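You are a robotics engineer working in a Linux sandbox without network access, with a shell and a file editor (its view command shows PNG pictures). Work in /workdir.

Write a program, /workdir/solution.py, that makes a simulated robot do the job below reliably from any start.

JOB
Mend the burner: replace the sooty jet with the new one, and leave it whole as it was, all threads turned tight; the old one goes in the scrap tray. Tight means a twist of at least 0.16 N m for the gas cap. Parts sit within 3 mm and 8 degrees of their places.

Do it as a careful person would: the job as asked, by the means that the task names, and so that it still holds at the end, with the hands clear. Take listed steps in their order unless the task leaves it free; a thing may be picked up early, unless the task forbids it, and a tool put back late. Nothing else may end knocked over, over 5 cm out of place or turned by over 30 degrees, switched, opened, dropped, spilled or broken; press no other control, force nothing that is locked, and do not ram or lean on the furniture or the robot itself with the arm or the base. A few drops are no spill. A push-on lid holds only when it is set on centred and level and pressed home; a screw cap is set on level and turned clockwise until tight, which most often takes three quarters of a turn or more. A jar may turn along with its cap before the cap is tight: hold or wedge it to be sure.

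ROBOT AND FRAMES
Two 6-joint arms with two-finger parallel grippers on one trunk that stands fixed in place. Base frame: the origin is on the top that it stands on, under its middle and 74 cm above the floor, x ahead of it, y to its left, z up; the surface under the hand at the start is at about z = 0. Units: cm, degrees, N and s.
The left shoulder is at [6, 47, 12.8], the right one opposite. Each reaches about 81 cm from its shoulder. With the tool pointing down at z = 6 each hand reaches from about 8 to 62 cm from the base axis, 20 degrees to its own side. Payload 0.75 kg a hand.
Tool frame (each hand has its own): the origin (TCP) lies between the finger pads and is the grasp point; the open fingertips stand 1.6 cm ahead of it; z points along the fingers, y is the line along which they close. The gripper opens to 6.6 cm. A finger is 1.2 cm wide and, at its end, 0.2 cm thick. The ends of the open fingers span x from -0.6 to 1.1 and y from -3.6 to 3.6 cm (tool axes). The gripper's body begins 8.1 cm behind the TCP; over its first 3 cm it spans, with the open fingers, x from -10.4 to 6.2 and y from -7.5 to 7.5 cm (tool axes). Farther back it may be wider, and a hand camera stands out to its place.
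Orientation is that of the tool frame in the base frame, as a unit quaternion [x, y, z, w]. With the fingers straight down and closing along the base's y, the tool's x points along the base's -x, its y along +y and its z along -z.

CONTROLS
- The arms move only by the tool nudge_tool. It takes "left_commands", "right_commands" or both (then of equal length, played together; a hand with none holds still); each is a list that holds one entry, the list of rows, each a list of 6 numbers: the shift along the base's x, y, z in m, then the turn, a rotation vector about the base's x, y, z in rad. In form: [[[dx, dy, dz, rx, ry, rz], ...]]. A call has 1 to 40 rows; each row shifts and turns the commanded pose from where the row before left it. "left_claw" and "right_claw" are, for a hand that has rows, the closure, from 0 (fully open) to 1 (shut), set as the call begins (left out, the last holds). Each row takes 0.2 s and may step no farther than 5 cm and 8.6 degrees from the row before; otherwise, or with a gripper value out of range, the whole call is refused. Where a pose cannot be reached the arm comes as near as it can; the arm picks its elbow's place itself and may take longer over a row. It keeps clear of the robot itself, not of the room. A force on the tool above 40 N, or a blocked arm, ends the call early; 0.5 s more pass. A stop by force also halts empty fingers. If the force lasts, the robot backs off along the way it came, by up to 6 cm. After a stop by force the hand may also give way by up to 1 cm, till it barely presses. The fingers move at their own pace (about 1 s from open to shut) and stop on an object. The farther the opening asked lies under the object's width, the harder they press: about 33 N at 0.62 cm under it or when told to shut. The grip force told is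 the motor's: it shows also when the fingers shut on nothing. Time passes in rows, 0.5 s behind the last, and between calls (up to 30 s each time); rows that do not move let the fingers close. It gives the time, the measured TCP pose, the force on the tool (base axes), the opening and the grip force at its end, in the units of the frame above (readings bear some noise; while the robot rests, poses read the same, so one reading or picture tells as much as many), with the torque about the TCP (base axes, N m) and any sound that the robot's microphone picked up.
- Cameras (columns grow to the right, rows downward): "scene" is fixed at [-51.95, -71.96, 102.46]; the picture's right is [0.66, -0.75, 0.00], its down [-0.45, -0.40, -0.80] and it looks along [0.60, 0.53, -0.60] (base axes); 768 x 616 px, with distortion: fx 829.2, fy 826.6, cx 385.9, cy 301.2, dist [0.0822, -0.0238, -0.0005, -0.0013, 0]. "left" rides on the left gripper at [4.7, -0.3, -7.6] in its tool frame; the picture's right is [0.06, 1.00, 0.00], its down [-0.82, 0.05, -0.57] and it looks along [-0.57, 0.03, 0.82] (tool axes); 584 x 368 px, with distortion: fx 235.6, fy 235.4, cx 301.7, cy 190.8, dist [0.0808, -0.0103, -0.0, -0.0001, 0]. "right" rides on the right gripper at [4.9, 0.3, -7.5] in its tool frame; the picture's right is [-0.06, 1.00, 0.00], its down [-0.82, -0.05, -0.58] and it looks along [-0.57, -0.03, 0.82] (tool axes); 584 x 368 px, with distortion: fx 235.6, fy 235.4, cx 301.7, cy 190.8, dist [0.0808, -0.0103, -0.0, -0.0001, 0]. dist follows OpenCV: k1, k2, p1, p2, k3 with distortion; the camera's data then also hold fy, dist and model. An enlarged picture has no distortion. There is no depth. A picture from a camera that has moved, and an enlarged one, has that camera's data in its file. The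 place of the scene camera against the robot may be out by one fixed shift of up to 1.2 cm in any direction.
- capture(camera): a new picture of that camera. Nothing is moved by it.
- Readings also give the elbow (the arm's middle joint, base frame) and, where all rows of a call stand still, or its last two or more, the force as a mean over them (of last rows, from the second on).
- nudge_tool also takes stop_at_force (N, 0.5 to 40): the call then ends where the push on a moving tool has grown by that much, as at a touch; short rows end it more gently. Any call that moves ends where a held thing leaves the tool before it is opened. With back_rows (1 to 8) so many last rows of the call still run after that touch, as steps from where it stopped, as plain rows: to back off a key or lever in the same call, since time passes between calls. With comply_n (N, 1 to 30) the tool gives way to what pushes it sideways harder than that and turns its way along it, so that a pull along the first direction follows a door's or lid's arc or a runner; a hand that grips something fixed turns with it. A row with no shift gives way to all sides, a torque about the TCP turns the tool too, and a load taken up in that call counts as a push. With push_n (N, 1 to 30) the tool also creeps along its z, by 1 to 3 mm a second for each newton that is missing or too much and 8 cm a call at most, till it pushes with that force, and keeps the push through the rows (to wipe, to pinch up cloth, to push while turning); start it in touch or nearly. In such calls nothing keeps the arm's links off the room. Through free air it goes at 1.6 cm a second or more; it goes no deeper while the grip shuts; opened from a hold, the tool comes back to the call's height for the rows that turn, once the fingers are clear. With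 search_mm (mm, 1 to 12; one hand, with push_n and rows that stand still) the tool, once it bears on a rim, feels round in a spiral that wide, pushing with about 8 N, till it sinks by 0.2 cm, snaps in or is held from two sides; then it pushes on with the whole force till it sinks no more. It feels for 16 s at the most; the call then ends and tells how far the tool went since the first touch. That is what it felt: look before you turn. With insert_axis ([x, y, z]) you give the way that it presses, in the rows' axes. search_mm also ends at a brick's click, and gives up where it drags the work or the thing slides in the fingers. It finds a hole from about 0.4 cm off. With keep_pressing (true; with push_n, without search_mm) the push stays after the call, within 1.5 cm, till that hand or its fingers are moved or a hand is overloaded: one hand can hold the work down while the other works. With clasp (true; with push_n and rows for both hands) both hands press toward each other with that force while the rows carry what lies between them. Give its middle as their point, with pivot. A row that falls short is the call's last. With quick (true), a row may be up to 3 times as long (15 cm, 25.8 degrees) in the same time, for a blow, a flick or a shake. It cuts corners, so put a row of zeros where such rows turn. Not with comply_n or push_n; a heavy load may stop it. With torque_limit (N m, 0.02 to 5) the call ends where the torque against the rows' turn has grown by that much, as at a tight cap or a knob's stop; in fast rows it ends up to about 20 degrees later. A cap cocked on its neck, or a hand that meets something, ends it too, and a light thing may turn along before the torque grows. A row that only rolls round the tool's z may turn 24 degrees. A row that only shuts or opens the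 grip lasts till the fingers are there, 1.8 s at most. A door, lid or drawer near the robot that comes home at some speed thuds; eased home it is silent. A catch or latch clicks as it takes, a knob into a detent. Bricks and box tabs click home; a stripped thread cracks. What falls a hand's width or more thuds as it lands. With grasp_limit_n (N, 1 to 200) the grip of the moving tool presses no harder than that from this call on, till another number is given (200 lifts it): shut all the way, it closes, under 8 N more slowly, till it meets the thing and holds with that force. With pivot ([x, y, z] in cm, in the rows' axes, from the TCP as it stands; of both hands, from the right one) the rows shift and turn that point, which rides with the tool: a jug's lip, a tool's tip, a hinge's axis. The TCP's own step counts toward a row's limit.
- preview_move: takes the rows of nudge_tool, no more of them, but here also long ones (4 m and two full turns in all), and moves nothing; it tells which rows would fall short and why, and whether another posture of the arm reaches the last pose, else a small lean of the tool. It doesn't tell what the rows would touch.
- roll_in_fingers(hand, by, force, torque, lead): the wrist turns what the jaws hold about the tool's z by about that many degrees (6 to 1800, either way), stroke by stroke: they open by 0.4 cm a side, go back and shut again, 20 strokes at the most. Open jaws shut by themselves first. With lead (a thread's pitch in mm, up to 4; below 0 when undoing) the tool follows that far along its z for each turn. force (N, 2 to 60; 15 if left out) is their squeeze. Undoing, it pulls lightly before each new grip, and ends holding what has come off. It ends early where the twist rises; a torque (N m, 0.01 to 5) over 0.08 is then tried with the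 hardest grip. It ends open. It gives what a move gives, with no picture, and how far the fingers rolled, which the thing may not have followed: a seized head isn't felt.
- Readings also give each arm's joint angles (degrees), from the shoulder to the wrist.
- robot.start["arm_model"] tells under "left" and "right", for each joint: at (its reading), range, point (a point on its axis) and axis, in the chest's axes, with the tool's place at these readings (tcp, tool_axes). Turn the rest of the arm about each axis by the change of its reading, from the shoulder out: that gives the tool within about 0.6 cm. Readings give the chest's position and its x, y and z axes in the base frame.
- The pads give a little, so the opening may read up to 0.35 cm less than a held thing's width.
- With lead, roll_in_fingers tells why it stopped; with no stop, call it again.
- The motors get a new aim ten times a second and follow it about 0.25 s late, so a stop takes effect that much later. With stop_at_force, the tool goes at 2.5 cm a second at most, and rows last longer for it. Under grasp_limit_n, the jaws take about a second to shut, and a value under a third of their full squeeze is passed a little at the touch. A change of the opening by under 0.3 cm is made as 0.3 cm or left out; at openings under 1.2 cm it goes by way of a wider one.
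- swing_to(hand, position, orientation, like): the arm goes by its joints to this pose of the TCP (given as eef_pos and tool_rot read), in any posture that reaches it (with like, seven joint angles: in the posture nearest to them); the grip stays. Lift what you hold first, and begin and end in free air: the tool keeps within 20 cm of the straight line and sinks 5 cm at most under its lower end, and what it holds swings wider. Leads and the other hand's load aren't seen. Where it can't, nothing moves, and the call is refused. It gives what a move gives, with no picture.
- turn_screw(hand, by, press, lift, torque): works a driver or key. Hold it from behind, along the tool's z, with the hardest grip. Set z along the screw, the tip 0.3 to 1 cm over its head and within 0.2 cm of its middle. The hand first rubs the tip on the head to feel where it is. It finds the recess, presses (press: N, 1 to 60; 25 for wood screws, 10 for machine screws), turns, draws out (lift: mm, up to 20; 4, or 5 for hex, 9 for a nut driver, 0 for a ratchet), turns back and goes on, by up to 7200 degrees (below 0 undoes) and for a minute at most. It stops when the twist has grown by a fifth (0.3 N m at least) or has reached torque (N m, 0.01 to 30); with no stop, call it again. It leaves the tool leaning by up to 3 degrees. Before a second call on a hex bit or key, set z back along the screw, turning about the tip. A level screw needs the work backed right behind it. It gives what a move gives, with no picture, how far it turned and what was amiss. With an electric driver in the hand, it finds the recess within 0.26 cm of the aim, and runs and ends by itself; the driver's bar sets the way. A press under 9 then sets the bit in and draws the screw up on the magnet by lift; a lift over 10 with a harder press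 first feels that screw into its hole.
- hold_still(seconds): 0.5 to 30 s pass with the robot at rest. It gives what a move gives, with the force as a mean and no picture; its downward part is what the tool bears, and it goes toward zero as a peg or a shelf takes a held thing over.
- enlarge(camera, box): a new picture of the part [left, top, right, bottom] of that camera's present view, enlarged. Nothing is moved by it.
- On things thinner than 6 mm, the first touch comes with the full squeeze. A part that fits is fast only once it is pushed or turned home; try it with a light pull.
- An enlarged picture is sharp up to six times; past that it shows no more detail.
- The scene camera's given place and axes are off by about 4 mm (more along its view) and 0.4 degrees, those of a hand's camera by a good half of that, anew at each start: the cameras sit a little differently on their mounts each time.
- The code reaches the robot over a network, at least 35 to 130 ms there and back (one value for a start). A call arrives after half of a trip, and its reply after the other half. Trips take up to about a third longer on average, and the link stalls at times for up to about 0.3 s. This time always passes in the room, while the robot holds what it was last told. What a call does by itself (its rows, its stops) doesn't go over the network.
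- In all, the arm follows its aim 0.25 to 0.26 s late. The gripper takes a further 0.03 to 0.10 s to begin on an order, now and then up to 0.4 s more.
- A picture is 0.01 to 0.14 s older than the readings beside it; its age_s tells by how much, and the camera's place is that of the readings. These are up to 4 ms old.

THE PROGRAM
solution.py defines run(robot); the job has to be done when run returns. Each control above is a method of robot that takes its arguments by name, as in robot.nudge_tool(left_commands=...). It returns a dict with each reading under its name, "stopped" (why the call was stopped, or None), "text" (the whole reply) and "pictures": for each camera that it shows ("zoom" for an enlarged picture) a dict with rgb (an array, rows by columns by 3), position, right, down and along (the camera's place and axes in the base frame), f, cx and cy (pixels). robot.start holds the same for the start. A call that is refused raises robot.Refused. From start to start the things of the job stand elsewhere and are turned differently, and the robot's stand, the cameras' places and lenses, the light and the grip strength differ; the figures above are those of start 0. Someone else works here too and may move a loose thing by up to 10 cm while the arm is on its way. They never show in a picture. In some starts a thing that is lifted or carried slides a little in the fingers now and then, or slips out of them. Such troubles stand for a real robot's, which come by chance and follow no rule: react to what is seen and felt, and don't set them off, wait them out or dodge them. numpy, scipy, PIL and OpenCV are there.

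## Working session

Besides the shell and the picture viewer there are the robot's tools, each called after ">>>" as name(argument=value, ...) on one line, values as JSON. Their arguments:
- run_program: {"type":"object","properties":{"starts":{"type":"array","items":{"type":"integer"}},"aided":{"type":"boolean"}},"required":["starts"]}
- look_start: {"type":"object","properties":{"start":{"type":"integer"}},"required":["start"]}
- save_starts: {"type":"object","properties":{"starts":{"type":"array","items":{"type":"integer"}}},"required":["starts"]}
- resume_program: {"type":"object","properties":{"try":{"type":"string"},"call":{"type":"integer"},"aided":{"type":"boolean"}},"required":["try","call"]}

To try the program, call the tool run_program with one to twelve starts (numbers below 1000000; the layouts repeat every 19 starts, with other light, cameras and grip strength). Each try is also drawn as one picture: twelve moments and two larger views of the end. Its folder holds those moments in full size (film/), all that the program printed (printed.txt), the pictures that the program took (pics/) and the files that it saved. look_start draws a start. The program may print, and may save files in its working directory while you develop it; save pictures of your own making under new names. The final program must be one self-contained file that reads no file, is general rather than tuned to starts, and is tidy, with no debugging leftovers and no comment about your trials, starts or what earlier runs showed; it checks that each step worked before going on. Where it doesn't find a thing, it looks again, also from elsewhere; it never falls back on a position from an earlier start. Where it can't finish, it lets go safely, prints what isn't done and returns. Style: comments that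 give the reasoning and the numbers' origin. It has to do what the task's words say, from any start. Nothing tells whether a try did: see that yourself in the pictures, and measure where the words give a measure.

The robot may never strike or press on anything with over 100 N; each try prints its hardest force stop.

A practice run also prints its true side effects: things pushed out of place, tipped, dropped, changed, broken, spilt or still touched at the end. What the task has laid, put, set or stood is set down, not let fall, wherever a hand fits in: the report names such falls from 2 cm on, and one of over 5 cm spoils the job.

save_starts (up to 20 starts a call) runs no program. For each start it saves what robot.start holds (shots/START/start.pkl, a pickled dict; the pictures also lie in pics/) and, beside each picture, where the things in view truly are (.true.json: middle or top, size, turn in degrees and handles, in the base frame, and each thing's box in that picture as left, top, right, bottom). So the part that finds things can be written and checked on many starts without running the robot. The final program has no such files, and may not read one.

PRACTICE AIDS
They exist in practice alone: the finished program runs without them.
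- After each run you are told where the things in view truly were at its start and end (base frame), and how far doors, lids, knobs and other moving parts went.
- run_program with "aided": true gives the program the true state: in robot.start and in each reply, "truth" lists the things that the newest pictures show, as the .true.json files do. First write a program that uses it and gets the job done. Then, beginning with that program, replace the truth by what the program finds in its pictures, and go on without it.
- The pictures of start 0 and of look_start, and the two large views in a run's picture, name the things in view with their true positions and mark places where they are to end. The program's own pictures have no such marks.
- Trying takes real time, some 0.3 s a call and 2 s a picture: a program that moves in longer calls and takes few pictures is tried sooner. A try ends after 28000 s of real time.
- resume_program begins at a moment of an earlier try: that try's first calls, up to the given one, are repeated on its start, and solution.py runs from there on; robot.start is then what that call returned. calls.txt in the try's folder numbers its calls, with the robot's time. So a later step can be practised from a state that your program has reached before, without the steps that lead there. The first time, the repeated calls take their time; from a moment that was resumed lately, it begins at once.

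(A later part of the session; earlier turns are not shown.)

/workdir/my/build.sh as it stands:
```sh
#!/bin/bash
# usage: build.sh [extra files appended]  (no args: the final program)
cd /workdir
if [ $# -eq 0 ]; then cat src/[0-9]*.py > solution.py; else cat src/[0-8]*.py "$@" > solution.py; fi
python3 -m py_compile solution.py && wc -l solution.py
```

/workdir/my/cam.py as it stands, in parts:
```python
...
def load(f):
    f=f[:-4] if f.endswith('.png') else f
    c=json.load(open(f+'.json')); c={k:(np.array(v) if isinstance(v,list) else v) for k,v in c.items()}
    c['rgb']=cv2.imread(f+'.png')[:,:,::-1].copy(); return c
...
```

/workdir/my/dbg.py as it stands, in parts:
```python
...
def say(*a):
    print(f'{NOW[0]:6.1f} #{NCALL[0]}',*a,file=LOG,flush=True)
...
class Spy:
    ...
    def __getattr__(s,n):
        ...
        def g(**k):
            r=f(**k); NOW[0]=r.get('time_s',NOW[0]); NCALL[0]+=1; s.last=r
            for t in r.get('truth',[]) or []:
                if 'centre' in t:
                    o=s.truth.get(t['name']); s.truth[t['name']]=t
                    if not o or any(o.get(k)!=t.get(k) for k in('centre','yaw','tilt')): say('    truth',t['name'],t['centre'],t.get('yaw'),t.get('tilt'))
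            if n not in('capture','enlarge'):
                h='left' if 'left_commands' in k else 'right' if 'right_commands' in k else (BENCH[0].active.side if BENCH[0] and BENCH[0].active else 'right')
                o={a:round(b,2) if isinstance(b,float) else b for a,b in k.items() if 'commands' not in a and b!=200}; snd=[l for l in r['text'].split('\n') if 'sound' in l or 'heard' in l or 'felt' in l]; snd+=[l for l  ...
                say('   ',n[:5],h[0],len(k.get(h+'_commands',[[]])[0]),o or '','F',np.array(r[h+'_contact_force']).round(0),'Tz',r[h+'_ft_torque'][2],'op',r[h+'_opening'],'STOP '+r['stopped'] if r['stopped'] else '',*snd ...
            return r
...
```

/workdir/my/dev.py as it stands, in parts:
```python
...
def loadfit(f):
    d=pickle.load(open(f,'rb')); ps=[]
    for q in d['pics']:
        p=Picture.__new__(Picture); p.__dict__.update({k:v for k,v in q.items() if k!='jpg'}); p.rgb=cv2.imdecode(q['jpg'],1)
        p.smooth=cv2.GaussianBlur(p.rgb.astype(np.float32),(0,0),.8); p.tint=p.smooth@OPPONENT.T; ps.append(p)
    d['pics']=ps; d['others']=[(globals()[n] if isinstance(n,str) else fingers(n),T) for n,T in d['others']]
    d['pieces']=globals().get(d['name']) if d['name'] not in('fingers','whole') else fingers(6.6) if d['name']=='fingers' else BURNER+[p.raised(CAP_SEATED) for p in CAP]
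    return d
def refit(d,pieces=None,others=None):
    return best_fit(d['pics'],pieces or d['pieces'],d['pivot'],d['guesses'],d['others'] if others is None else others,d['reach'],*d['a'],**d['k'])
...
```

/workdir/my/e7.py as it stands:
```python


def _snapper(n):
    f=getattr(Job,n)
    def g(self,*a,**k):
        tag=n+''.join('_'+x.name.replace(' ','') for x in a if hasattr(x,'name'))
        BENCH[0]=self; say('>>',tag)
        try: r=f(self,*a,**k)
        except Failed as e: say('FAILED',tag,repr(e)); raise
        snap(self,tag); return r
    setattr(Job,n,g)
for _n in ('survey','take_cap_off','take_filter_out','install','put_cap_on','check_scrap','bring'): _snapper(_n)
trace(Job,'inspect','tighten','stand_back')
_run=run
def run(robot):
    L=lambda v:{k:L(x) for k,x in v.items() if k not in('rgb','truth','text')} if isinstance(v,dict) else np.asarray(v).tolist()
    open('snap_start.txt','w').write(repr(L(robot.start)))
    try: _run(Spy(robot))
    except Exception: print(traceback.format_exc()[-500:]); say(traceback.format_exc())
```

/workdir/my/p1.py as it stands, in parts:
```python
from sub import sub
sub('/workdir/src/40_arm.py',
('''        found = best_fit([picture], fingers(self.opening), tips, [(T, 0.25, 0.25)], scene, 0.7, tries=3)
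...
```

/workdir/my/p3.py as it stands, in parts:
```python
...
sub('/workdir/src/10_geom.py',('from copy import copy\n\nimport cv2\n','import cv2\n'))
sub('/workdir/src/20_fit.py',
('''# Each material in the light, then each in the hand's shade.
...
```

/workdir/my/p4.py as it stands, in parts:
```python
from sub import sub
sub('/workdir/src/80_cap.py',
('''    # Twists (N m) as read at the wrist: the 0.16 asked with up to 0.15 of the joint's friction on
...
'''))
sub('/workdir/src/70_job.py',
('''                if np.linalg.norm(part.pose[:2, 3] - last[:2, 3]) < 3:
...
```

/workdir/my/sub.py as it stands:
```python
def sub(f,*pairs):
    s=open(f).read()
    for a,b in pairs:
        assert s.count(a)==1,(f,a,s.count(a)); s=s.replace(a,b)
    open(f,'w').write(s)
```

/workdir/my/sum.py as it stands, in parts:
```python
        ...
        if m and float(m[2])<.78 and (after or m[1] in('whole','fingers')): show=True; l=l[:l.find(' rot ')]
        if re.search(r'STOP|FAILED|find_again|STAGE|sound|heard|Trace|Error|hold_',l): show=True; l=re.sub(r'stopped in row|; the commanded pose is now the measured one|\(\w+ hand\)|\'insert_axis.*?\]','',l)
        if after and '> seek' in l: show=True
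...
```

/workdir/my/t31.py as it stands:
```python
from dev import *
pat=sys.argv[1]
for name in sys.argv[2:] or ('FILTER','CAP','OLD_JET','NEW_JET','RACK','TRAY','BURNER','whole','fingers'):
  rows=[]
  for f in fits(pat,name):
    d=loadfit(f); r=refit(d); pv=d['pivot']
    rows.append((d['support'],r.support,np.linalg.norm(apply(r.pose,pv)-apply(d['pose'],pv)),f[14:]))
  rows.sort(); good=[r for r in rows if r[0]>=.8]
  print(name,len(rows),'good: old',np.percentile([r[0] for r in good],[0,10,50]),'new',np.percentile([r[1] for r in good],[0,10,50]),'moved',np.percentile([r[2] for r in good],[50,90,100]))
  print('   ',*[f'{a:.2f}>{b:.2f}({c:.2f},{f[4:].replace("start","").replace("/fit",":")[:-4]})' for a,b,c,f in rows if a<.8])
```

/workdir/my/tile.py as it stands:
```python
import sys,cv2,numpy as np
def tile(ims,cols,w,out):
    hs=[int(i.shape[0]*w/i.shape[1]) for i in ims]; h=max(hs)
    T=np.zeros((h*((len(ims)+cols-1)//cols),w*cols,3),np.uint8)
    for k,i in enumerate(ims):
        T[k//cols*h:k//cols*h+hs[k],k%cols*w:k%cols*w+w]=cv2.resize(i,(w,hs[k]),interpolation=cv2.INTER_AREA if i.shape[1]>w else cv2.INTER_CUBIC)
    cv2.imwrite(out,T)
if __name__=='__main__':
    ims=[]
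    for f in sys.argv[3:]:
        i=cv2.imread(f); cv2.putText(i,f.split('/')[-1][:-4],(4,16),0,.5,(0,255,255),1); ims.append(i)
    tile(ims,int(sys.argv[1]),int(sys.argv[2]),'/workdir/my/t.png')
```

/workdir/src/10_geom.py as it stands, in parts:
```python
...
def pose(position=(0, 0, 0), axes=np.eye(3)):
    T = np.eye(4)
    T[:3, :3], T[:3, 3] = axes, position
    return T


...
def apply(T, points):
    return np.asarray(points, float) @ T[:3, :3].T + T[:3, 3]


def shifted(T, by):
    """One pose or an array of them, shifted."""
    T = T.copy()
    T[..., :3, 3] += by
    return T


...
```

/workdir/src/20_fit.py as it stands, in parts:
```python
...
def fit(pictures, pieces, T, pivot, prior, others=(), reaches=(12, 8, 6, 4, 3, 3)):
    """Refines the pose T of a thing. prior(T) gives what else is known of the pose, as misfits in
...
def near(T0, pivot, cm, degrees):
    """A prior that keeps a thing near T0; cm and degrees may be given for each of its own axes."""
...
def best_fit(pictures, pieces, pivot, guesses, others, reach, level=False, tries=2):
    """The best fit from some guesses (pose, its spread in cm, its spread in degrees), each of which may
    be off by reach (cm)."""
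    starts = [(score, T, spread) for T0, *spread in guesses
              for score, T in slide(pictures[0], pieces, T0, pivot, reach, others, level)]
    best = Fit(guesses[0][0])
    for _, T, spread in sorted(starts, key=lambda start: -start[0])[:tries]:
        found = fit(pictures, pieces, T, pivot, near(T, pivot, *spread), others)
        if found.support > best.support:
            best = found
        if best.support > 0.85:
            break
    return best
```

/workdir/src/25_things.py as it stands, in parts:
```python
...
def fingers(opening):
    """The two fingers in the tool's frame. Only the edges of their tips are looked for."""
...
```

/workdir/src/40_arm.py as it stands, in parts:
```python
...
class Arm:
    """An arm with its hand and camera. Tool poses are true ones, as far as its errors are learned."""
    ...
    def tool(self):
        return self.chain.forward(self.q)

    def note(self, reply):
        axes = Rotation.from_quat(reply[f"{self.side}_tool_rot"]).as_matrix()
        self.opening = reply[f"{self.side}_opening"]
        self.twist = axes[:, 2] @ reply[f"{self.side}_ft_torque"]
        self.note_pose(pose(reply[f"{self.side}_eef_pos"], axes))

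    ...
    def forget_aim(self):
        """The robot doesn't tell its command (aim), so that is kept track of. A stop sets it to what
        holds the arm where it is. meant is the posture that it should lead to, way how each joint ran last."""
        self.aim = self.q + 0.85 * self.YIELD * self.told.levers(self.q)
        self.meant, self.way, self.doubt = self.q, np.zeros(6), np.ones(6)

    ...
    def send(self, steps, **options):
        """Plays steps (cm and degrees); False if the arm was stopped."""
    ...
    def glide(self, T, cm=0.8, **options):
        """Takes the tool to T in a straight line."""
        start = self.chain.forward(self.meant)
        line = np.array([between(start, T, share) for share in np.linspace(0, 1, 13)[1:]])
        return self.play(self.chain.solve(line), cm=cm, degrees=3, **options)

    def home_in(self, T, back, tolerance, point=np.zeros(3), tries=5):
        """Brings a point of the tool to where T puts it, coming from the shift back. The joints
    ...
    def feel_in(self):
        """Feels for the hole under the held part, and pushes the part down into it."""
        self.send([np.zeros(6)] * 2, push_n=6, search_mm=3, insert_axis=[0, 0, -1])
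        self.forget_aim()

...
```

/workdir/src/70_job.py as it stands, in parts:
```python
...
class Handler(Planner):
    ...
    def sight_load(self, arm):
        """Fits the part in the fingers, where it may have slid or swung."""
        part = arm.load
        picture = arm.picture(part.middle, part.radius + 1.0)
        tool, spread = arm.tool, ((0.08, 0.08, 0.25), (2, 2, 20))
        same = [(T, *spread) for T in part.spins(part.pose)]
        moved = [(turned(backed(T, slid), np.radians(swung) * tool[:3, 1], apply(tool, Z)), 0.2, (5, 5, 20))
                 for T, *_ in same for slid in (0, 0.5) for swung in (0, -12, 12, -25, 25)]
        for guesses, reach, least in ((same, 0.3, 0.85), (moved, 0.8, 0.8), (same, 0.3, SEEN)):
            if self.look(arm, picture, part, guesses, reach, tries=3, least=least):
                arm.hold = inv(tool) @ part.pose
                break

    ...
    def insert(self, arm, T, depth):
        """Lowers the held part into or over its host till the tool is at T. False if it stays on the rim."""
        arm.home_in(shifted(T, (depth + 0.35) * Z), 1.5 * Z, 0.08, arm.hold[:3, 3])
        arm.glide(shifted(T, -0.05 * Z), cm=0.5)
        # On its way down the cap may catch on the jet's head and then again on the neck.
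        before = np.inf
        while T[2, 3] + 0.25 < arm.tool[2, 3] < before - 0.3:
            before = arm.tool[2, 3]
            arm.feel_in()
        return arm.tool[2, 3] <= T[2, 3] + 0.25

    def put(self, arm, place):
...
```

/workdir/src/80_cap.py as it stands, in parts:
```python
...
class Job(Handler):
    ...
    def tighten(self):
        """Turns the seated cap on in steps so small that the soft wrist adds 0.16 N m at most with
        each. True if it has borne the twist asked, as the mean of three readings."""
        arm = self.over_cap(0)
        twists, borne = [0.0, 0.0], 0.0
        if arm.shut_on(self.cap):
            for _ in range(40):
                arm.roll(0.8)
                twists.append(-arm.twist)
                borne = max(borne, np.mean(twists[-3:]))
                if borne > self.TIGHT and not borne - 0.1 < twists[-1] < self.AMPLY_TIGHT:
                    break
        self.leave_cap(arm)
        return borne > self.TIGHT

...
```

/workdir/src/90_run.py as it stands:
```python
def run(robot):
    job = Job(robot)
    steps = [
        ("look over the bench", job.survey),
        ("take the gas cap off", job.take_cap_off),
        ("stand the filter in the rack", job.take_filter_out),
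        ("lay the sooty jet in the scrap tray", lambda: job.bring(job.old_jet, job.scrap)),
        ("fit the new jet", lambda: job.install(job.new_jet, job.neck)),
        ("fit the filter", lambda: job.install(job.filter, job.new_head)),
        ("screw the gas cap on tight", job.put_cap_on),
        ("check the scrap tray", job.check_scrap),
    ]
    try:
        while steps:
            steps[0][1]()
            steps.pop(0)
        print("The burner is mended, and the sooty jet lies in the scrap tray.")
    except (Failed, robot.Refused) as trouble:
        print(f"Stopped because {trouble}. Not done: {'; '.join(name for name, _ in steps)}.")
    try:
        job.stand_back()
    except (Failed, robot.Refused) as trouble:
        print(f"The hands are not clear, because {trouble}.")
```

```bash
cd /workdir && awk '/>> put_cap_on/{f=1} /> turn_cap/{if(f) exit} f' runs/021_start17/log.txt | awk '/> put /{f=1} f' | cut -c1-260 | head -60
```

```text
 325.3 #178 > put right
 329.0 #179     truth gas cap [26.8, -8.1, 21.3] 45.0 1
 329.0 #179     nudge r 15  F [ -9. -16. -11.] Tz 0.01 op 3.04 
 329.0 #179   travel miss [-0.08  0.02 -0.32  0.18  0.32  0.05]
 329.0 #180   fit56 BURNER sup 0.91 at [26.53 -8.15 13.91] moved [0.05 0.04 0.03] rot [-0. -0.  0.] z [-0.  0.  1.] 0.2s
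 329.0 #181   fit57 CAP sup 0.92 at [26.22 -8.36 21.43] moved [-0.14 -0.25 -0.61] rot [ 0.7 -0.3  8.9] z [ 0.   -0.01  1.  ] 0.1s
 329.0 #181 > insert right
 332.0 #182     truth gas cap [27.2, -7.8, 19.3] 45.0 1
 332.0 #182     nudge r 9  F [10. 20.  5.] Tz 0.0 op 3.04 
 334.6 #183     truth gas cap [27.1, -7.8, 19.5] 45.0 1
 334.6 #183     nudge r 10  F [11. 20.  6.] Tz -0.03 op 3.04 
 334.6 #183   home_in 0.08 [ 0.09  0.03 -0.32] [-0.05 -0.04 -0.09] rot [-0.1  0.1 -0.1]
 337.6 #184     truth gas cap [27.1, -7.8, 17.0] 45.0 1
 337.6 #184     nudge r 12  F [ 7. 12. 17.] Tz 0.05 op 3.04 
 337.6 #184   glide miss [ 0.01 -0.03  1.19  1.41 -0.78  0.12]
 341.6 #185     truth gas cap [27.0, -8.0, 16.4] 45.0 0
 341.6 #185     nudge r 2 {'push_n': 6, 'search_mm': 3, 'insert_axis': [0, 0, -1]} F [ 6. 10.  8.] Tz 0.03 op 3.04 STOP stopped in row 2 (right hand): it sank and bears again, or is held from two sides; the commanded pose is now the measured one the right tool
 343.0 #186     hold_ r 0 {'seconds': 0.8} F [ 4. 10.  7.] Tz -0.03 op 3.04 
 360.2 #187     nudge r 2 {'push_n': 6, 'search_mm': 3, 'insert_axis': [0, 0, -1]} F [ -5. -21.   3.] Tz 0.06 op 3.04  the right tool went since the first touch: [0.03, 0.05, -0.13]
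 363.0 #188     truth new jet [27.0, -8.0, 12.8] 45.0 0
 363.0 #188     truth gas cap [26.3, -7.3, 21.9] 46.0 3
 363.0 #188     nudge r 11  F [-10. -17. -11.] Tz 0.01 op 3.04 
 363.0 #188   glide miss [-0.62  0.73 -1.47 -0.96  1.17  0.61]
 364.5 #189     truth gas cap [27.0, -7.9, 21.6] 45.0 1
 364.5 #189     nudge r 4  F [10. 21.  7.] Tz 0.04 op 3.04 
 364.5 #189   travel miss [-0.01  0.13 -0.25 -0.16  0.18 -0.1 ]
 364.5 #190   fit58 BURNER sup 0.93 at [26.52 -8.16 13.92] moved [0.04 0.03 0.04] rot [-0.  -0.1  0. ] z [-0.  0.  1.] 0.2s
 364.5 #191   fit59 CAP sup 0.95 at [26.36 -8.2  21.84] moved [-0.13 -0.24 -0.29] rot [-0.5  0.   0.1] z [0.   0.01 1.  ] 0.1s
 364.5 #191 > insert right
 368.1 #192     truth gas cap [27.2, -7.8, 19.9] 45.0 1
 368.1 #192     nudge r 12  F [11. 20.  6.] Tz -0.01 op 3.04 
 370.8 #193     truth gas cap [27.1, -7.8, 19.9] 45.0 1
 370.8 #193     nudge r 10  F [10. 21.  6.] Tz 0.04 op 3.04 
 370.8 #193   home_in 0.08 [ 0.11 -0.09  0.  ] [ 0.06  0.03 -0.03] rot [-0.1 -0.2  0. ]
 373.8 #194     truth gas cap [27.1, -7.8, 17.0] 45.0 0
 373.8 #194     nudge r 12  F [ 7. 14. 13.] Tz 0.07 op 3.04 
 373.8 #194   glide miss [ 0.01 -0.08  0.94  1.11 -0.78  0.21]
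 379.5 #195     truth gas cap [27.0, -8.0, 16.4] 45.0 0
 379.5 #195     nudge r 2 {'push_n': 6, 'search_mm': 3, 'insert_axis': [0, 0, -1]} F [ 4. 10.  8.] Tz 0.03 op 3.04 STOP stopped in row 2 (right hand): it sank and bears again, or is held from two sides; the commanded pose is now the measured one the right tool
 380.9 #196     hold_ r 0 {'seconds': 0.8} F [4. 8. 7.] Tz 0.01 op 3.04 
 398.1 #197     nudge r 2 {'push_n': 6, 'search_mm': 3, 'insert_axis': [0, 0, -1]} F [ 1.  2. 20.] Tz 0.05 op 3.04  the right tool went since the first touch: [0.11, 0.19, -0.36]
 399.3 #198     nudge r 2 {'right_claw': 0.24} F [1. 2. 6.] Tz 0.02 op 5.04 
 401.3 #199     nudge r 7  F [ 2.  3. -7.] Tz 0.01 op 5.04 
 401.3 #199   glide miss [ 0.21 -0.02 -1.53 -1.1   0.3  -0.13]
 401.3 #200   fit60 BURNER sup 0.97 at [26.46 -8.19 13.86] moved [-0.02 -0.01 -0.02] rot [-0.  0.  0.] z [0. 0. 1.] 0.2s
 401.3 #201   fit61 CAP sup 0.97 at [26.47 -8.18 16.36] moved [-0.01  0.    0.01] rot [ 0.1 -0.1  1.3] z [-0. -0.  1.] 0.1s
 401.3 #201 SNAP bring_gascap
 401.3 #201 > inspect gas cap
 404.1 #202     nudge r 8  F [ 6. 12.  5.] Tz -0.04 op 5.04 
 404.1 #202   travel miss [ 0.23  0.07 -1.36 -1.01  0.51 -0.19]
 404.1 #203   fit62 BURNER sup 0.97 at [26.52 -8.19 13.9 ] moved [ 0.04 -0.    0.02] rot [-0. -0. -0.] z [-0.  0.  1.] 0.1s
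 404.1 #204   fit63 CAP sup 0.93 at [26.45 -8.22 16.41] moved [-0.02 -0.04  0.05] rot [-0.1  0.   3.6] z [-0. -0.  1.] 0.1s
 404.1 #204 SNAP install_gascap
```

```bash
cd /workdir && python3 my/tile.py 3 584 runs/021_start17/fit05{5,7,9}a_CAP.jpg; grep -h -A4 "> put" runs/02[01]_*/log.txt | grep -c fit; for r in runs/02[01]_start*; do awk -v r=${r##*_} '/> put /{f=1} /> insert|home_in/{f=0} f&&/fit[0-9]+ (CAP|FILTER|NEW_JET|OLD_JET)/{s=$0; sub(/.*moved/,"",s); sub(/ z .*/,"",s); split(s,a,/[][ ]+/); m=sqrt(a[2]^2+a[3]^2+a[4]^2); if(m>0.2) print r,$3,$4,$6,s}' $r/log.txt; done
```

```text
56
start0 fit33 FILTER 1.00  [-0.14 -0.09 -0.16] rot [-0.5  0.2  0. ]
start5 fit36 OLD_JET 0.99  [ 0.03  0.23 -0.11] rot [-0.4  5.1  1.8]
start6 fit50 NEW_JET 0.97  [ 0.68  1.16 -0.06] rot [   0.8   -1.  -125.4]
start11 fit38 NEW_JET 0.98  [-0.29  0.14 -0.18] rot [ 5.7  7.9 15.5]
start11 fit48 NEW_JET 0.73  [-0.05 -0.22  0.05] rot [-0.2  0.2 -7.4]
start13 fit39 NEW_JET 1.00  [-0.06 -0.21 -0.19] rot [-2.3  4.2 58. ]
start16 fit24 CAP 0.97  [-0.1  -0.   -0.47] rot [ 0.1 -1.  12.7]
start17 fit32 OLD_JET 0.57  [-0.4   0.03 -0.25] rot [-55.    6.7  11.4]
start17 fit33 OLD_JET 1.00  [ 0.17  0.02 -0.53] rot [ 0.2 11.6  0.4]
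start17 fit57 CAP 0.92  [-0.14 -0.25 -0.61] rot [ 0.7 -0.3  8.9]
start18 fit46 NEW_JET 0.99  [-0.04 -0.02 -0.21] rot [-0.8  0.6  0. ]
```

View /workdir/my/t.png

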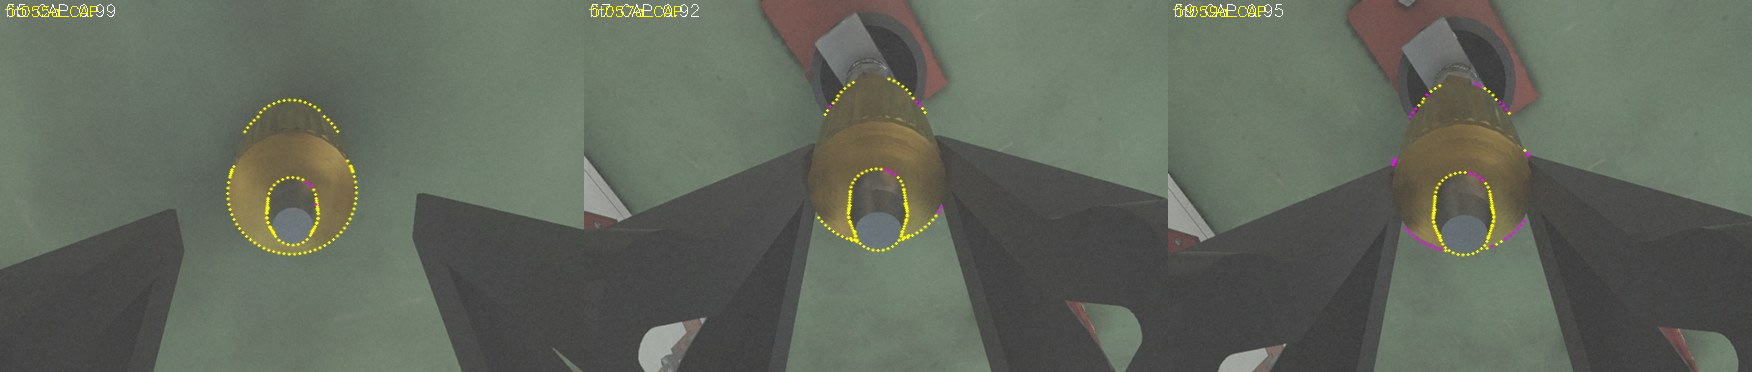

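```bash
cd /workdir && sed -n 184,190p runs/021_start17/calls.txt; cat > solution.py <<'E'
import numpy as np
def run(robot):
    def n(rows,**k):
        r=robot.nudge_tool(right_commands=[rows],**k)
        print(k,r['right_eef_pos'],r['right_contact_force'],r['right_opening'],r['stopped'])
    print(robot.start['right_eef_pos'])
    n([[0]*6]*2,push_n=6,search_mm=3,insert_axis=[0,0,-1])
    n([[0,0,-.003,0,0,0]]*4,stop_at_force=1)
    n([[0,0,.008,0,0,0]]*5+[[0]*6])
E
```

```text
184 337.6 s nudge_tool
185 341.6 s nudge_tool
186 343.0 s hold_still
187 360.2 s nudge_tool
188 363.0 s nudge_tool
189 364.5 s nudge_tool
190 364.6 s enlarge
```

>>> resume_program(try="021_start17", call=186, aided=true)

```text
start 17: the program ran to its end; ended at 363 s after 3 calls; force stops 0; side effects: gas cap is still touched; picture: runs/022_start17/film.png
truly, at the start (base frame, cm): new jet middle [32.5, -28.0, 0.6], turned 160.0 degrees; gas cap middle [27.0, -8.0, 15.8], turned -90.0 degrees; scrap tray top [27.0, 28.0, 0.4], turned -90.0 degrees; scrap tray middle [27.0, 28.0, 1.4], turned -90.0 degrees
truly, at the end (base frame, cm): new jet middle [27.0, -7.9, 12.8], turned 44.0 degrees; gas cap middle [27.0, -7.9, 19.4], turned 45.0 degrees; sooty jet middle [26.6, 28.1, 1.0], turned 96.0 degrees; scrap tray top [27.0, 28.0, 0.4], turned -90.0 degrees; scrap tray middle [27.0, 28.0, 1.4], turned -90.0 degrees; leaflet middle [63.5, -9.3, 13.3], turned -107.0 degrees
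[26.72, -7.29, 18.0]
{'push_n': 6, 'search_mm': 3, 'insert_axis': [0, 0, -1]} [26.77, -7.23, 17.86] [-4.0, -20.4, 4.3] 3.04 None
{'stop_at_force': 1} [26.77, -7.24, 17.87] [-0.1, 0.1, 0.8] 3.04 stopped in row 2 (right hand): the force on the tool changed by as much as was asked; the commanded pose now lies on the row's line, as far along as the tool got
{} [26.78, -7.19, 21.1] [-4.5, -6.6, -9.4] 3.04 None
```

```bash
cd /workdir/my && export OMP_NUM_THREADS=1 && cat > p5.py <<'E'
from sub import sub
sub('/workdir/src/20_fit.py',
('''    starts = [(score, T, spread) for T0, *spread in guesses
''','''    starts = [(score, T, near(T0, pivot, *spread)) for T0, *spread in guesses
'''),
('''    for _, T, spread in sorted(starts, key=lambda start: -start[0])[:tries]:
        found = fit(pictures, pieces, T, pivot, near(T, pivot, *spread), others)
''','''    for _, T, prior in sorted(starts, key=lambda start: -start[0])[:tries]:
        found = fit(pictures, pieces, T, pivot, prior, others)
'''))
sub('/workdir/src/40_arm.py',
('''        self.send([np.zeros(6)] * 2, push_n=6, search_mm=3, insert_axis=[0, 0, -1])
''','''        if self.send([np.zeros(6)] * 2, push_n=6, search_mm=3, insert_axis=[0, 0, -1]):
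            # A search that finds nothing leaves the aim astray; a stop at a touch brings it back.
            self.send([np.r_[-0.3 * Z, 0, 0, 0]] * 4, stop_at_force=1)
'''))
sub('/workdir/src/70_job.py',
('((0.08, 0.08, 0.25), (2, 2, 20))','((0.08, 0.08, 0.4), (2, 2, 20))'),
('''        arm.home_in(shifted(T, (depth + 0.35) * Z), 1.5 * Z, 0.08, arm.hold[:3, 3])
        arm.glide(shifted(T, -0.05 * Z), cm=0.5)
        # On its way down the cap may catch on the jet's head and then again on the neck.
        before = np.inf
        while T[2, 3] + 0.25 < arm.tool[2, 3] < before - 0.3:
            before = arm.tool[2, 3]
            arm.feel_in()
        return arm.tool[2, 3] <= T[2, 3] + 0.25
''','''        part, seat = arm.load, (T @ arm.hold)[2, 3]
        arm.home_in(shifted(T, (depth + 0.35) * Z), 1.5 * Z, 0.08, arm.hold[:3, 3])
        arm.glide(shifted(T, -0.05 * Z), cm=0.5)

        def short():
            """How far the part stays above its seat; it may only have slid down in the fingers."""
            if part.pose[2, 3] > seat + 0.25:
                self.sight_load(arm)
            return part.pose[2, 3] - seat

        # On its way down the cap may catch on the jet's head and then again on the neck.
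        before, left = np.inf, short()
        while 0.25 < left < before - 0.3:
            arm.feel_in()
            before, left = left, short()
        return left <= 0.25
'''))
sub('/workdir/src/80_cap.py',
('''                borne = max(borne, np.mean(twists[-3:]))
                if borne > self.TIGHT and not borne - 0.1 < twists[-1] < self.AMPLY_TIGHT:
                    break
''','''                borne = max(borne, np.mean(twists[-3:]))
                if borne > self.TIGHT and twists[-1] > self.AMPLY_TIGHT:
                    break
'''),('for _ in range(40):','for _ in range(45):'))
sub('/workdir/my/dbg.py',("'Tz',r[h+'_ft_torque'][2],","'Tz',round(-Rotation.from_quat(r[h+'_tool_rot']).as_matrix()[:,2]@r[h+'_ft_torque'],2),"))
E
python3 p5.py; python3 t31.py '021_start1[1367]' FILTER CAP OLD_JET NEW_JET fingers whole TRAY; cat > t32.py <<'E'
from dev import *
for n in (57,59):
    d=loadfit(f'/workdir/runs/021_start17/fit0{n}.pkl'); d['guesses']=[(T,(.08,.08,.4),b) for T,a,b in d['guesses']]; r=refit(d); print(r.support,apply(r.pose,d['pivot'])+(.53,.18,0))
E
python3 t32.py
```

```text
FILTER 28 good: old [0.854 0.907 0.982] new [0.83  0.894 0.978] moved [0.014 0.08  0.154]
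   
CAP 35 good: old [0.878 0.947 0.978] new [0.879 0.935 0.978] moved [0.002 0.081 0.279]
    0.00>0.00(0.00,16:056)
OLD_JET 22 good: old [0.947 0.958 1.   ] new [0.947 0.958 1.   ] moved [0.001 0.009 0.015]
    0.57>0.55(0.28,17:032)
NEW_JET 34 good: old [0.81  0.901 0.974] new [0.857 0.905 0.968] moved [0.004 0.036 0.042]
    0.73>0.70(0.02,11:048)
fingers 8 good: old [0.854 0.916 0.979] new [0.854 0.915 0.978] moved [0.008 0.017 0.017]
   
whole 32 good: old [0.802 0.832 0.923] new [0.802 0.83  0.923] moved [0.    0.001 0.003]
   
TRAY 13 good: old [0.874 0.883 0.955] new [0.874 0.882 0.955] moved [0.    0.001 0.001]
   
0.9143723351803292 [26.82  -8.071 21.222]
0.8747233801790818 [26.981 -7.867 21.489]
```

```bash
cd /workdir && for r in $(grep -l "left the tool" runs/0[12]*/log.txt); do echo == $r; grep -B7 -A2 "left the tool" $r | grep -E "truth|left the tool|> put|glide" | cut -c1-130; done
```

```text
== runs/016_start0/log.txt
 375.8 #215   glide miss [ 0.18 -0.1  -0.21 -0.36 -0.22 -0.34]
 377.3 #216   glide miss [ 0.16 -0.12 -0.21 -0.39 -0.05 -0.46]
 377.3 #216 > put right
 380.0 #217     nudge r 17  F [ 1. -0. -1.] Tz -0.01 op 0.0 STOP stopped in row 8 (right hand): the held thing left the tool; the 
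== runs/018_start2/log.txt
 155.5 #84   glide miss [-0.03 -0.05 -0.28 -0.31  0.06  0.15]
 158.3 #85     nudge r 9  F [-2. -4. -2.] Tz 0.03 op 0.0 STOP stopped in row 9 (right hand): the held thing left the tool; the com
== runs/019_start12/log.txt
 366.7 #195   glide miss [ 0.1  -0.09 -0.52 -0.56  0.03  0.15]
 368.4 #196     truth gas cap [22.0, 5.6, 5.7] 70.0 0
 368.4 #196   glide miss [ 0.13 -0.06 -0.5  -0.63  0.13  0.19]
 368.4 #196 > put right
 370.5 #197     truth gas cap [21.7, 8.2, 1.6] 10.0 90
 370.5 #197     nudge r 10  F [2. 4. 2.] Tz -0.02 op 0.0 STOP stopped in row 5 (right hand): the held thing left the tool; the com
== runs/020_start6/log.txt
 284.4 #153   glide miss [ 0.01 -0.13 -0.02 -0.13 -0.13 -0.23]
 286.0 #154     truth new jet [10.7, -13.1, 3.7] -137.0 82
 286.0 #154   glide miss [-0.04  0.04 -0.08 -0.12 -0.02 -0.31]
 286.0 #154 > put right
 288.2 #155     truth new jet [10.1, -14.6, 0.6] 150.0 81
 288.2 #155     nudge r 20  F [2. 1. 2.] Tz 0.06 op 0.0 STOP stopped in row 6 (right hand): the held thing left the tool; the comm
```

```bash
cd /workdir && cat > my/e8.py <<'E'


# deliberate drops, one in each bring
DROP=dict(armed=False,rng=None,n=0)
WHICH=range(6)
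_bring=Job.bring
def bring(self,part,goal):
    if DROP['rng'] is None: DROP['rng']=np.random.default_rng(int(abs(self.robot.start['left_eef_pos'][0]*1000+self.robot.start['right_eef_pos'][2]*77777)))
    DROP['armed']=DROP['n'] in WHICH; DROP['n']+=1
    return _bring(self,part,goal)
Job.bring=bring
_put=Handler.put
def put(self,arm,place):
    DROP['go']=DROP['armed']; DROP['armed']=False
    return _put(self,arm,place)
Handler.put=put
_send=Arm.send
def send(self,steps,**o):
    if DROP.get('go') and self.load and len(steps)>3:
        DROP['go']=False; k=int(min(DROP['rng'].integers(3,9),len(steps)-1)); _send(self,steps[:k],**o); say('DROP',self.load.name,self.load.middle)
        z=[[[0]*6]*2]; c=f'{self.side}_claw'; m=f'{self.side}_commands'
        self.robot.nudge_tool(**{m:z,c:float(1-(self.opening+1)/6.6)}); self.robot.nudge_tool(**{m:z,c:1.0})
        self.note(self.robot.hold_still(seconds=.5)); self.forget_aim()
        return _send(self,[np.zeros(6)])
    return _send(self,steps,**o)
Arm.send=send
E
sed -i "s/STOP|FAILED|/STOP|DROP|FAILED|/" my/sum.py; my/build.sh my/dbg.py src/90_run.py my/e7.py my/e8.py
```

```text
1765 solution.py
```

>>> run_program(starts=[20,21,22,23,26,28], aided=true)

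```text
start 20: the program ran to its end; ended at 364 s after 197 calls; force stops 0; side effects: none; picture: runs/023_start20/film.png
truly, at the start (base frame, cm): new jet middle [44.5, -18.5, 0.6], turned -82.0 degrees; gas cap middle [27.0, 2.0, 15.8], turned -90.0 degrees; scrap tray top [27.0, 38.0, 0.4], turned -90.0 degrees; scrap tray middle [27.0, 38.0, 1.4], turned -90.0 degrees; leaflet middle [63.1, 10.3, 13.3], turned -96.0 degrees
truly, at the end (base frame, cm): new jet middle [44.5, -18.5, 0.6], turned -82.0 degrees; gas filter middle [27.1, -36.0, 5.5], turned 144.0 degrees; gas cap middle [10.1, -18.3, 3.1], turned 69.0 degrees; sooty jet middle [45.9, 5.4, 0.6], turned 140.0 degrees; scrap tray top [27.0, 38.0, 0.4], turned -90.0 degrees; scrap tray middle [27.0, 38.0, 1.4], turned -90.0 degrees
truly, parts that move: ball valve lever turns from 90 (shut) to 0 (open) degrees: 0 at the start, 0 to 0 on the way, 0 at the end
Stopped because the left arm finds no free way. Not done: lay the sooty jet in the scrap tray; fit the new jet; fit the filter; screw the gas cap on tight; check the scrap tray.

start 21: the program ran to its end; ended at 810 s after 438 calls; force stops 0; side effects: none; picture: runs/023_start21/film.png
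truly, at the start (base frame, cm): new jet middle [25.0, -37.4, 0.6], turned 81.0 degrees; gas cap middle [22.0, -8.0, 15.8], turned -90.0 degrees; scrap tray top [22.0, 28.0, 0.4], turned -90.0 degrees; scrap tray middle [22.0, 28.0, 1.4], turned -90.0 degrees
truly, at the end (base frame, cm): gas cap middle [22.0, -8.0, 15.8], turned -2.0 degrees; sooty jet middle [22.2, 28.2, 1.0], turned 179.0 degrees; scrap tray top [22.0, 28.0, 0.4], turned -90.0 degrees; scrap tray middle [22.0, 28.0, 1.4], turned -90.0 degrees
truly, parts that move: ball valve lever turns from 90 (shut) to 0 (open) degrees: 0 at the start, 0 to 0 on the way, 0 at the end
The burner is mended, and the sooty jet lies in the scrap tray.

start 22: the program ran to its end; ended at 265 s after 136 calls; force stops 0; side effects: none; picture: runs/023_start22/film.png
truly, at the start (base frame, cm): new jet middle [16.7, -12.5, 0.6], turned 83.0 degrees; gas cap middle [22.0, 2.0, 15.8], turned -90.0 degrees; scrap tray top [22.0, 38.0, 0.4], turned -90.0 degrees; scrap tray middle [22.0, 38.0, 1.4], turned -90.0 degrees; ball valve lever middle [63.2, -52.0, 4.8], turned to 0.0 degrees (shut 90.0, open 0.0)
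truly, at the end (base frame, cm): new jet middle [16.7, -12.5, 0.6], turned 83.0 degrees; gas filter middle [23.3, -0.5, 1.4], turned -79.0 degrees; gas cap middle [44.7, 30.6, 3.1], turned -140.0 degrees; sooty jet middle [22.0, 1.9, 12.8], turned -90.0 degrees; scrap tray middle [22.0, 38.0, 1.4], turned -90.0 degrees; ball valve lever middle [63.2, -52.0, 4.8], turned to 0.0 degrees (shut 90.0, open 0.0); ball valve middle [63.0, -50.5, 2.2], turned -81.0 degrees
truly, parts that move: ball valve lever turns from 90 (shut) to 0 (open) degrees: 0 at the start, 0 to 0 on the way, 0 at the end
Stopped because no grasp takes the gas filter from where it is to where it should go. Not done: stand the filter in the rack; lay the sooty jet in the scrap tray; fit the new jet; fit the filter; screw the gas cap on tight; check the scrap tray.

start 23: the program ran to its end; ended at 718 s after 384 calls; force stops 0; side effects: none; picture: runs/023_start23/film.png
truly, at the start (base frame, cm): new jet middle [27.9, -34.2, 0.6], turned 101.0 degrees; gas cap middle [22.0, -13.0, 15.8], turned -90.0 degrees; scrap tray top [22.0, 23.0, 0.4], turned -90.0 degrees; scrap tray middle [22.0, 23.0, 1.4], turned -90.0 degrees; leaflet middle [57.2, -23.5, 13.3], turned -81.0 degrees
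truly, at the end (base frame, cm): gas cap middle [22.0, -13.0, 15.8], turned -171.0 degrees; sooty jet middle [22.1, 23.0, 1.0], turned 175.0 degrees; scrap tray top [22.0, 23.0, 0.4], turned -90.0 degrees; scrap tray middle [22.0, 23.0, 1.4], turned -90.0 degrees; leaflet middle [57.2, -23.5, 13.3], turned -81.0 degrees
truly, parts that move: ball valve lever turns from 90 (shut) to 0 (open) degrees: 0 at the start, 0 to 0 on the way, 0 at the end
The burner is mended, and the sooty jet lies in the scrap tray.

start 26: the program ran to its end; ended at 897 s after 480 calls; force stops 0; side effects: none; picture: runs/023_start26/film.png
truly, at the start (base frame, cm): new jet middle [23.8, -16.6, 0.6], turned -12.0 degrees; gas cap middle [22.0, -3.0, 15.8], turned -90.0 degrees; scrap tray top [22.0, 33.0, 0.4], turned -90.0 degrees; leaflet middle [50.3, -7.2, 13.3], turned -80.0 degrees; scrap tray middle [22.0, 33.0, 1.4], turned -90.0 degrees
truly, at the end (base frame, cm): gas cap middle [22.0, -3.0, 15.8], turned -147.0 degrees; sooty jet middle [22.3, 33.0, 1.0], turned 96.0 degrees; scrap tray top [22.0, 33.0, 0.4], turned -90.0 degrees; scrap tray middle [22.0, 33.0, 1.4], turned -90.0 degrees; ball valve lever middle [63.3, -57.0, 4.8], turned to 0.0 degrees (shut 90.0, open 0.0)
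truly, parts that move: ball valve lever turns from 90 (shut) to 0 (open) degrees: 0 at the start, 0 to 0 on the way, 0 at the end
The burner is mended, and the sooty jet lies in the scrap tray.

start 28: the program ran to its end; ended at 314 s after 174 calls; force stops 0; side effects: none; picture: runs/023_start28/film.png
truly, at the start (base frame, cm): new jet middle [34.0, -14.3, 0.6], turned -148.0 degrees; gas cap middle [27.0, -3.0, 15.8], turned -90.0 degrees; scrap tray top [27.0, 33.0, 0.4], turned -90.0 degrees; scrap tray middle [27.0, 33.0, 1.4], turned -90.0 degrees; leaflet middle [52.9, -1.4, 13.3], turned -100.0 degrees
truly, at the end (base frame, cm): new jet middle [34.0, -14.3, 0.6], turned -148.0 degrees; gas filter middle [26.9, -31.1, 4.8], turned 51.0 degrees; sooty jet middle [9.4, 12.0, 0.6], turned 1.0 degrees; scrap tray top [27.0, 33.0, 0.4], turned -90.0 degrees; scrap tray middle [27.0, 33.0, 1.4], turned -90.0 degrees
Stopped because the left arm finds no free way. Not done: lay the sooty jet in the scrap tray; fit the new jet; fit the filter; screw the gas cap on tight; check the scrap tray.
```

```bash
cd /workdir && python3 my/sum.py runs/023_start{20,22,28} | grep -v "> seek" | cut -c1-150; for s in 20 28; do echo; grep -B22 -m1 FAILED runs/023_start$s/log.txt | cut -c1-170; done
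```

```text
===== runs/023_start20
 101.3 #69 SNAP survey
 196.0 #106 DROP gas cap [32.74  5.19 19.51]
 197.2 #107     nudge l 2 {'left_claw': 0.38} F [-8. 10. -5.] Tz -0.0 op 4.12  heard: thud
 199.9 #109     hold_ l 0 {'seconds': 0.5} F [-8. 10. -3.] Tz -0.01 op 0.0 
 200.7 #110 > find_again gas cap
 277.0 #147 DROP gas filter [29.82 -0.89 20.99]
 278.2 #148     nudge r 2 {'right_claw': 0.63} F [ 3. 10.  1.] Tz 0.07 op 2.42  heard: thud
 280.8 #150     hold_ r 0 {'seconds': 0.5} F [ 1.  4. -3.] Tz 0.03 op 0.0 
 281.6 #151 > find_again gas filter
 283.6 #155   fit42 FILTER sup 0.45 at [26.02 -3.14  0.78] moved [-0.38  0.06 -0.  ]
 283.6 #156   fit43 FILTER sup 0.20 at [30.74 -0.24  0.77] moved [-0.46  0.96 -0.01]
 283.6 #157   fit44 FILTER sup 0.23 at [28.6   6.86  0.73] moved [-0.6  -0.34 -0.05]
 290.8 #162   fit45 FILTER sup 0.65 at [23.86  5.56  0.83] moved [-0.14  0.76  0.05]
 345.2 #189 FAILED bring_sootyjet Failed('the left arm finds no free way')
===== runs/023_start22
  78.2 #49 SNAP survey
 174.2 #86 DROP gas cap [34.34 11.94 20.21]
 176.3 #87     nudge l 2 {'left_claw': 0.39} F [-4.  4. -4.] Tz 0.0 op 4.06  heard: thud, thud
 179.2 #89     hold_ l 0 {'seconds': 0.5} F [ 0. -0. -0.] Tz -0.02 op 0.0 
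 180.0 #90 > find_again gas cap
 184.1 #97   grasp left slant -45 spread 0.65 lean 52 side 30 [-31.  29. 106. -66.  58. 160.] 
 193.6 #100   grasp left slant -45 spread 1.40 lean 47 side 15 [-32.  33.  96. -52.  66. 137.] 
 245.6 #125 DROP gas filter [25.97 -2.52 21.35]
 246.8 #126     nudge r 2 {'right_claw': 0.63} F [4. 9. 1.] Tz 0.12 op 2.4  heard: thud
 249.3 #128     hold_ r 0 {'seconds': 0.5} F [ 4. 10. -0.] Tz -0.02 op 0.0 
 250.1 #129 > find_again gas filter
 255.2 #135   fit31 FILTER sup 0.64 at [23.1  -1.01  0.78] moved [-0.1  -0.21 -0.01]

 325.6 #180 >> bring_sootyjet
 325.6 #180 > pick sooty jet
 325.6 #180   grasp left slant -80 spread 1.80 lean 80 side 0 [-39.  23. 106. -96.  74. -49.] 
 325.6 #180 > park right
 329.8 #181     nudge r 10  F [ 2.  1. -6.] Tz 0.05 op 3.4 
 329.8 #181   travel miss [ 0.12  0.02  0.06  0.18 -0.1  -0.04]
 334.1 #182     nudge l 18  F [3. 1. 5.] Tz 0.0 op 0.0 
 334.1 #182   travel miss [-0.01  0.09  0.01  0.31 -0.01  0.23]
 335.5 #183     nudge l 2 {'left_claw': 0.48} F [-2.  3.  5.] Tz -0.09 op 3.4 
 335.5 #184   fit52 BURNER sup 0.87 at [26.97  2.2  13.72] moved [ 0.12  0.12 -0.16] rot [-0.2 -0.2 -0. ] z [-0.  0.  1.] 0.2s
 335.5 #185   fit53 OLD_JET sup 0.92 at [26.88  2.09 12.81] moved [0.03 0.03 0.03] rot [-0.  -0.  -0.3] z [ 0. -0.  1.] 0.1s
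 338.7 #186     nudge l 10  F [-10.  10.   2.] Tz 0.02 op 3.4 
 338.7 #186   home_in 0.12 [-0.02 -0.02 -0.09] rot [ 0.1 -0.   0.2]
 340.1 #187     truth sooty jet [27.0, 2.0, 12.8] -89.0 0
 340.1 #187     nudge l 2 {'left_claw': 1.0} F [-10.  11.   4.] Tz 0.05 op 1.5 
 342.6 #188     truth sooty jet [27.0, 2.0, 13.4] -90.0 1
 342.6 #188     nudge l 9  F [-5.  4. -9.] Tz 0.02 op 1.5 
 342.6 #188   glide miss [ 0.03 -0.09 -0.31  0.45 -0.02 -0.39]
 345.2 #189     truth sooty jet [26.8, 2.1, 19.3] -89.0 1
 345.2 #189     nudge l 10  F [-2.  0. -9.] Tz -0.01 op 1.5 
 345.2 #189   glide miss [-0.13  0.03 -0.12  0.14  0.28 -0.32]
 345.2 #189 > put left
 345.2 #189 FAILED bring_sootyjet Failed('the left arm finds no free way')

 276.9 #154 > seek sooty jet
 279.0 #156     nudge l 6  F [ 0. -2. -8.] Tz -0.03 op 0.0 
 279.0 #156   travel miss [-0.15  0.12  0.54 -0.56 -0.5   0.1 ]
 279.0 #158   fit35 OLD_JET sup 0.63 at [27.43 -3.84  0.64] moved [-1.77 -1.44  0.02] rot [  2.2   1.5 110.3] z [-0.34  0.93  0.16] 0.4s
 279.0 #159   fit36 OLD_JET sup 0.85 at [18.9   1.51  0.57] moved [ 1.3   0.31 -0.05] rot [   0.2   -0.6 -164. ] z [-0.95 -0.27  0.15] 0.5s
 279.0 #159 > pick sooty jet
 279.0 #159   grasp left slant -80 spread 0.80 lean 15 side -15 [-78.  23. 102.   3.  40. -97.] 
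 284.5 #160     nudge l 13  F [-2. 12. -1.] Tz -0.04 op 0.0 
 284.5 #160   travel miss [-0.07 -0.04  0.05  0.09  0.16  0.24]
 286.7 #161     nudge l 2 {'left_claw': 0.64} F [-0.  1. -1.] Tz 0.05 op 2.41 
 286.7 #162   fit37 OLD_JET sup 0.95 at [18.82  1.39  0.64] moved [-0.08 -0.12  0.07] rot [-0.2  0.3 -0.1] z [-0.95 -0.27  0.15] 0.1s
 289.8 #163     nudge l 11  F [-2. 11.  3.] Tz 0.06 op 2.41 
 289.8 #163   home_in 0.12 [-0.04 -0.01  0.01] rot [ 0.  -0.4 -0.3]
 291.0 #164     truth sooty jet [19.0, 1.2, 0.7] 107.0 82
 291.0 #164     nudge l 2 {'left_claw': 1.0} F [-2. 10.  3.] Tz -0.14 op 1.52 
 293.4 #165     truth sooty jet [19.0, 1.4, 1.5] 108.0 82
 293.4 #165     nudge l 9  F [-1.  1. -9.] Tz -0.03 op 1.52 
 293.4 #165   glide miss [ 0.    0.04 -0.12  0.05  0.12  0.36]
 295.0 #166     truth sooty jet [19.0, 1.4, 3.5] 108.0 82
 295.0 #166     nudge l 5  F [-1.  1. -9.] Tz -0.03 op 1.52 
 295.0 #166   glide miss [ 0.04  0.05 -0.16  0.06  0.11  0.53]
 295.0 #166 > put left
 295.0 #166 FAILED bring_sootyjet Failed('the left arm finds no free way')Traceback (most recent call last):
  File "/workdir/my/sum.py", line 10, in <module>
    if ' grasp ' in l and (float(re.search(r'spread ([\d.]+)',l)[1])<1.7): show=True
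                                 ~~~~~~~~~~~~~~~~~~~~~~~~~~~~~~~^^^
TypeError: 'NoneType' object is not subscriptable
```

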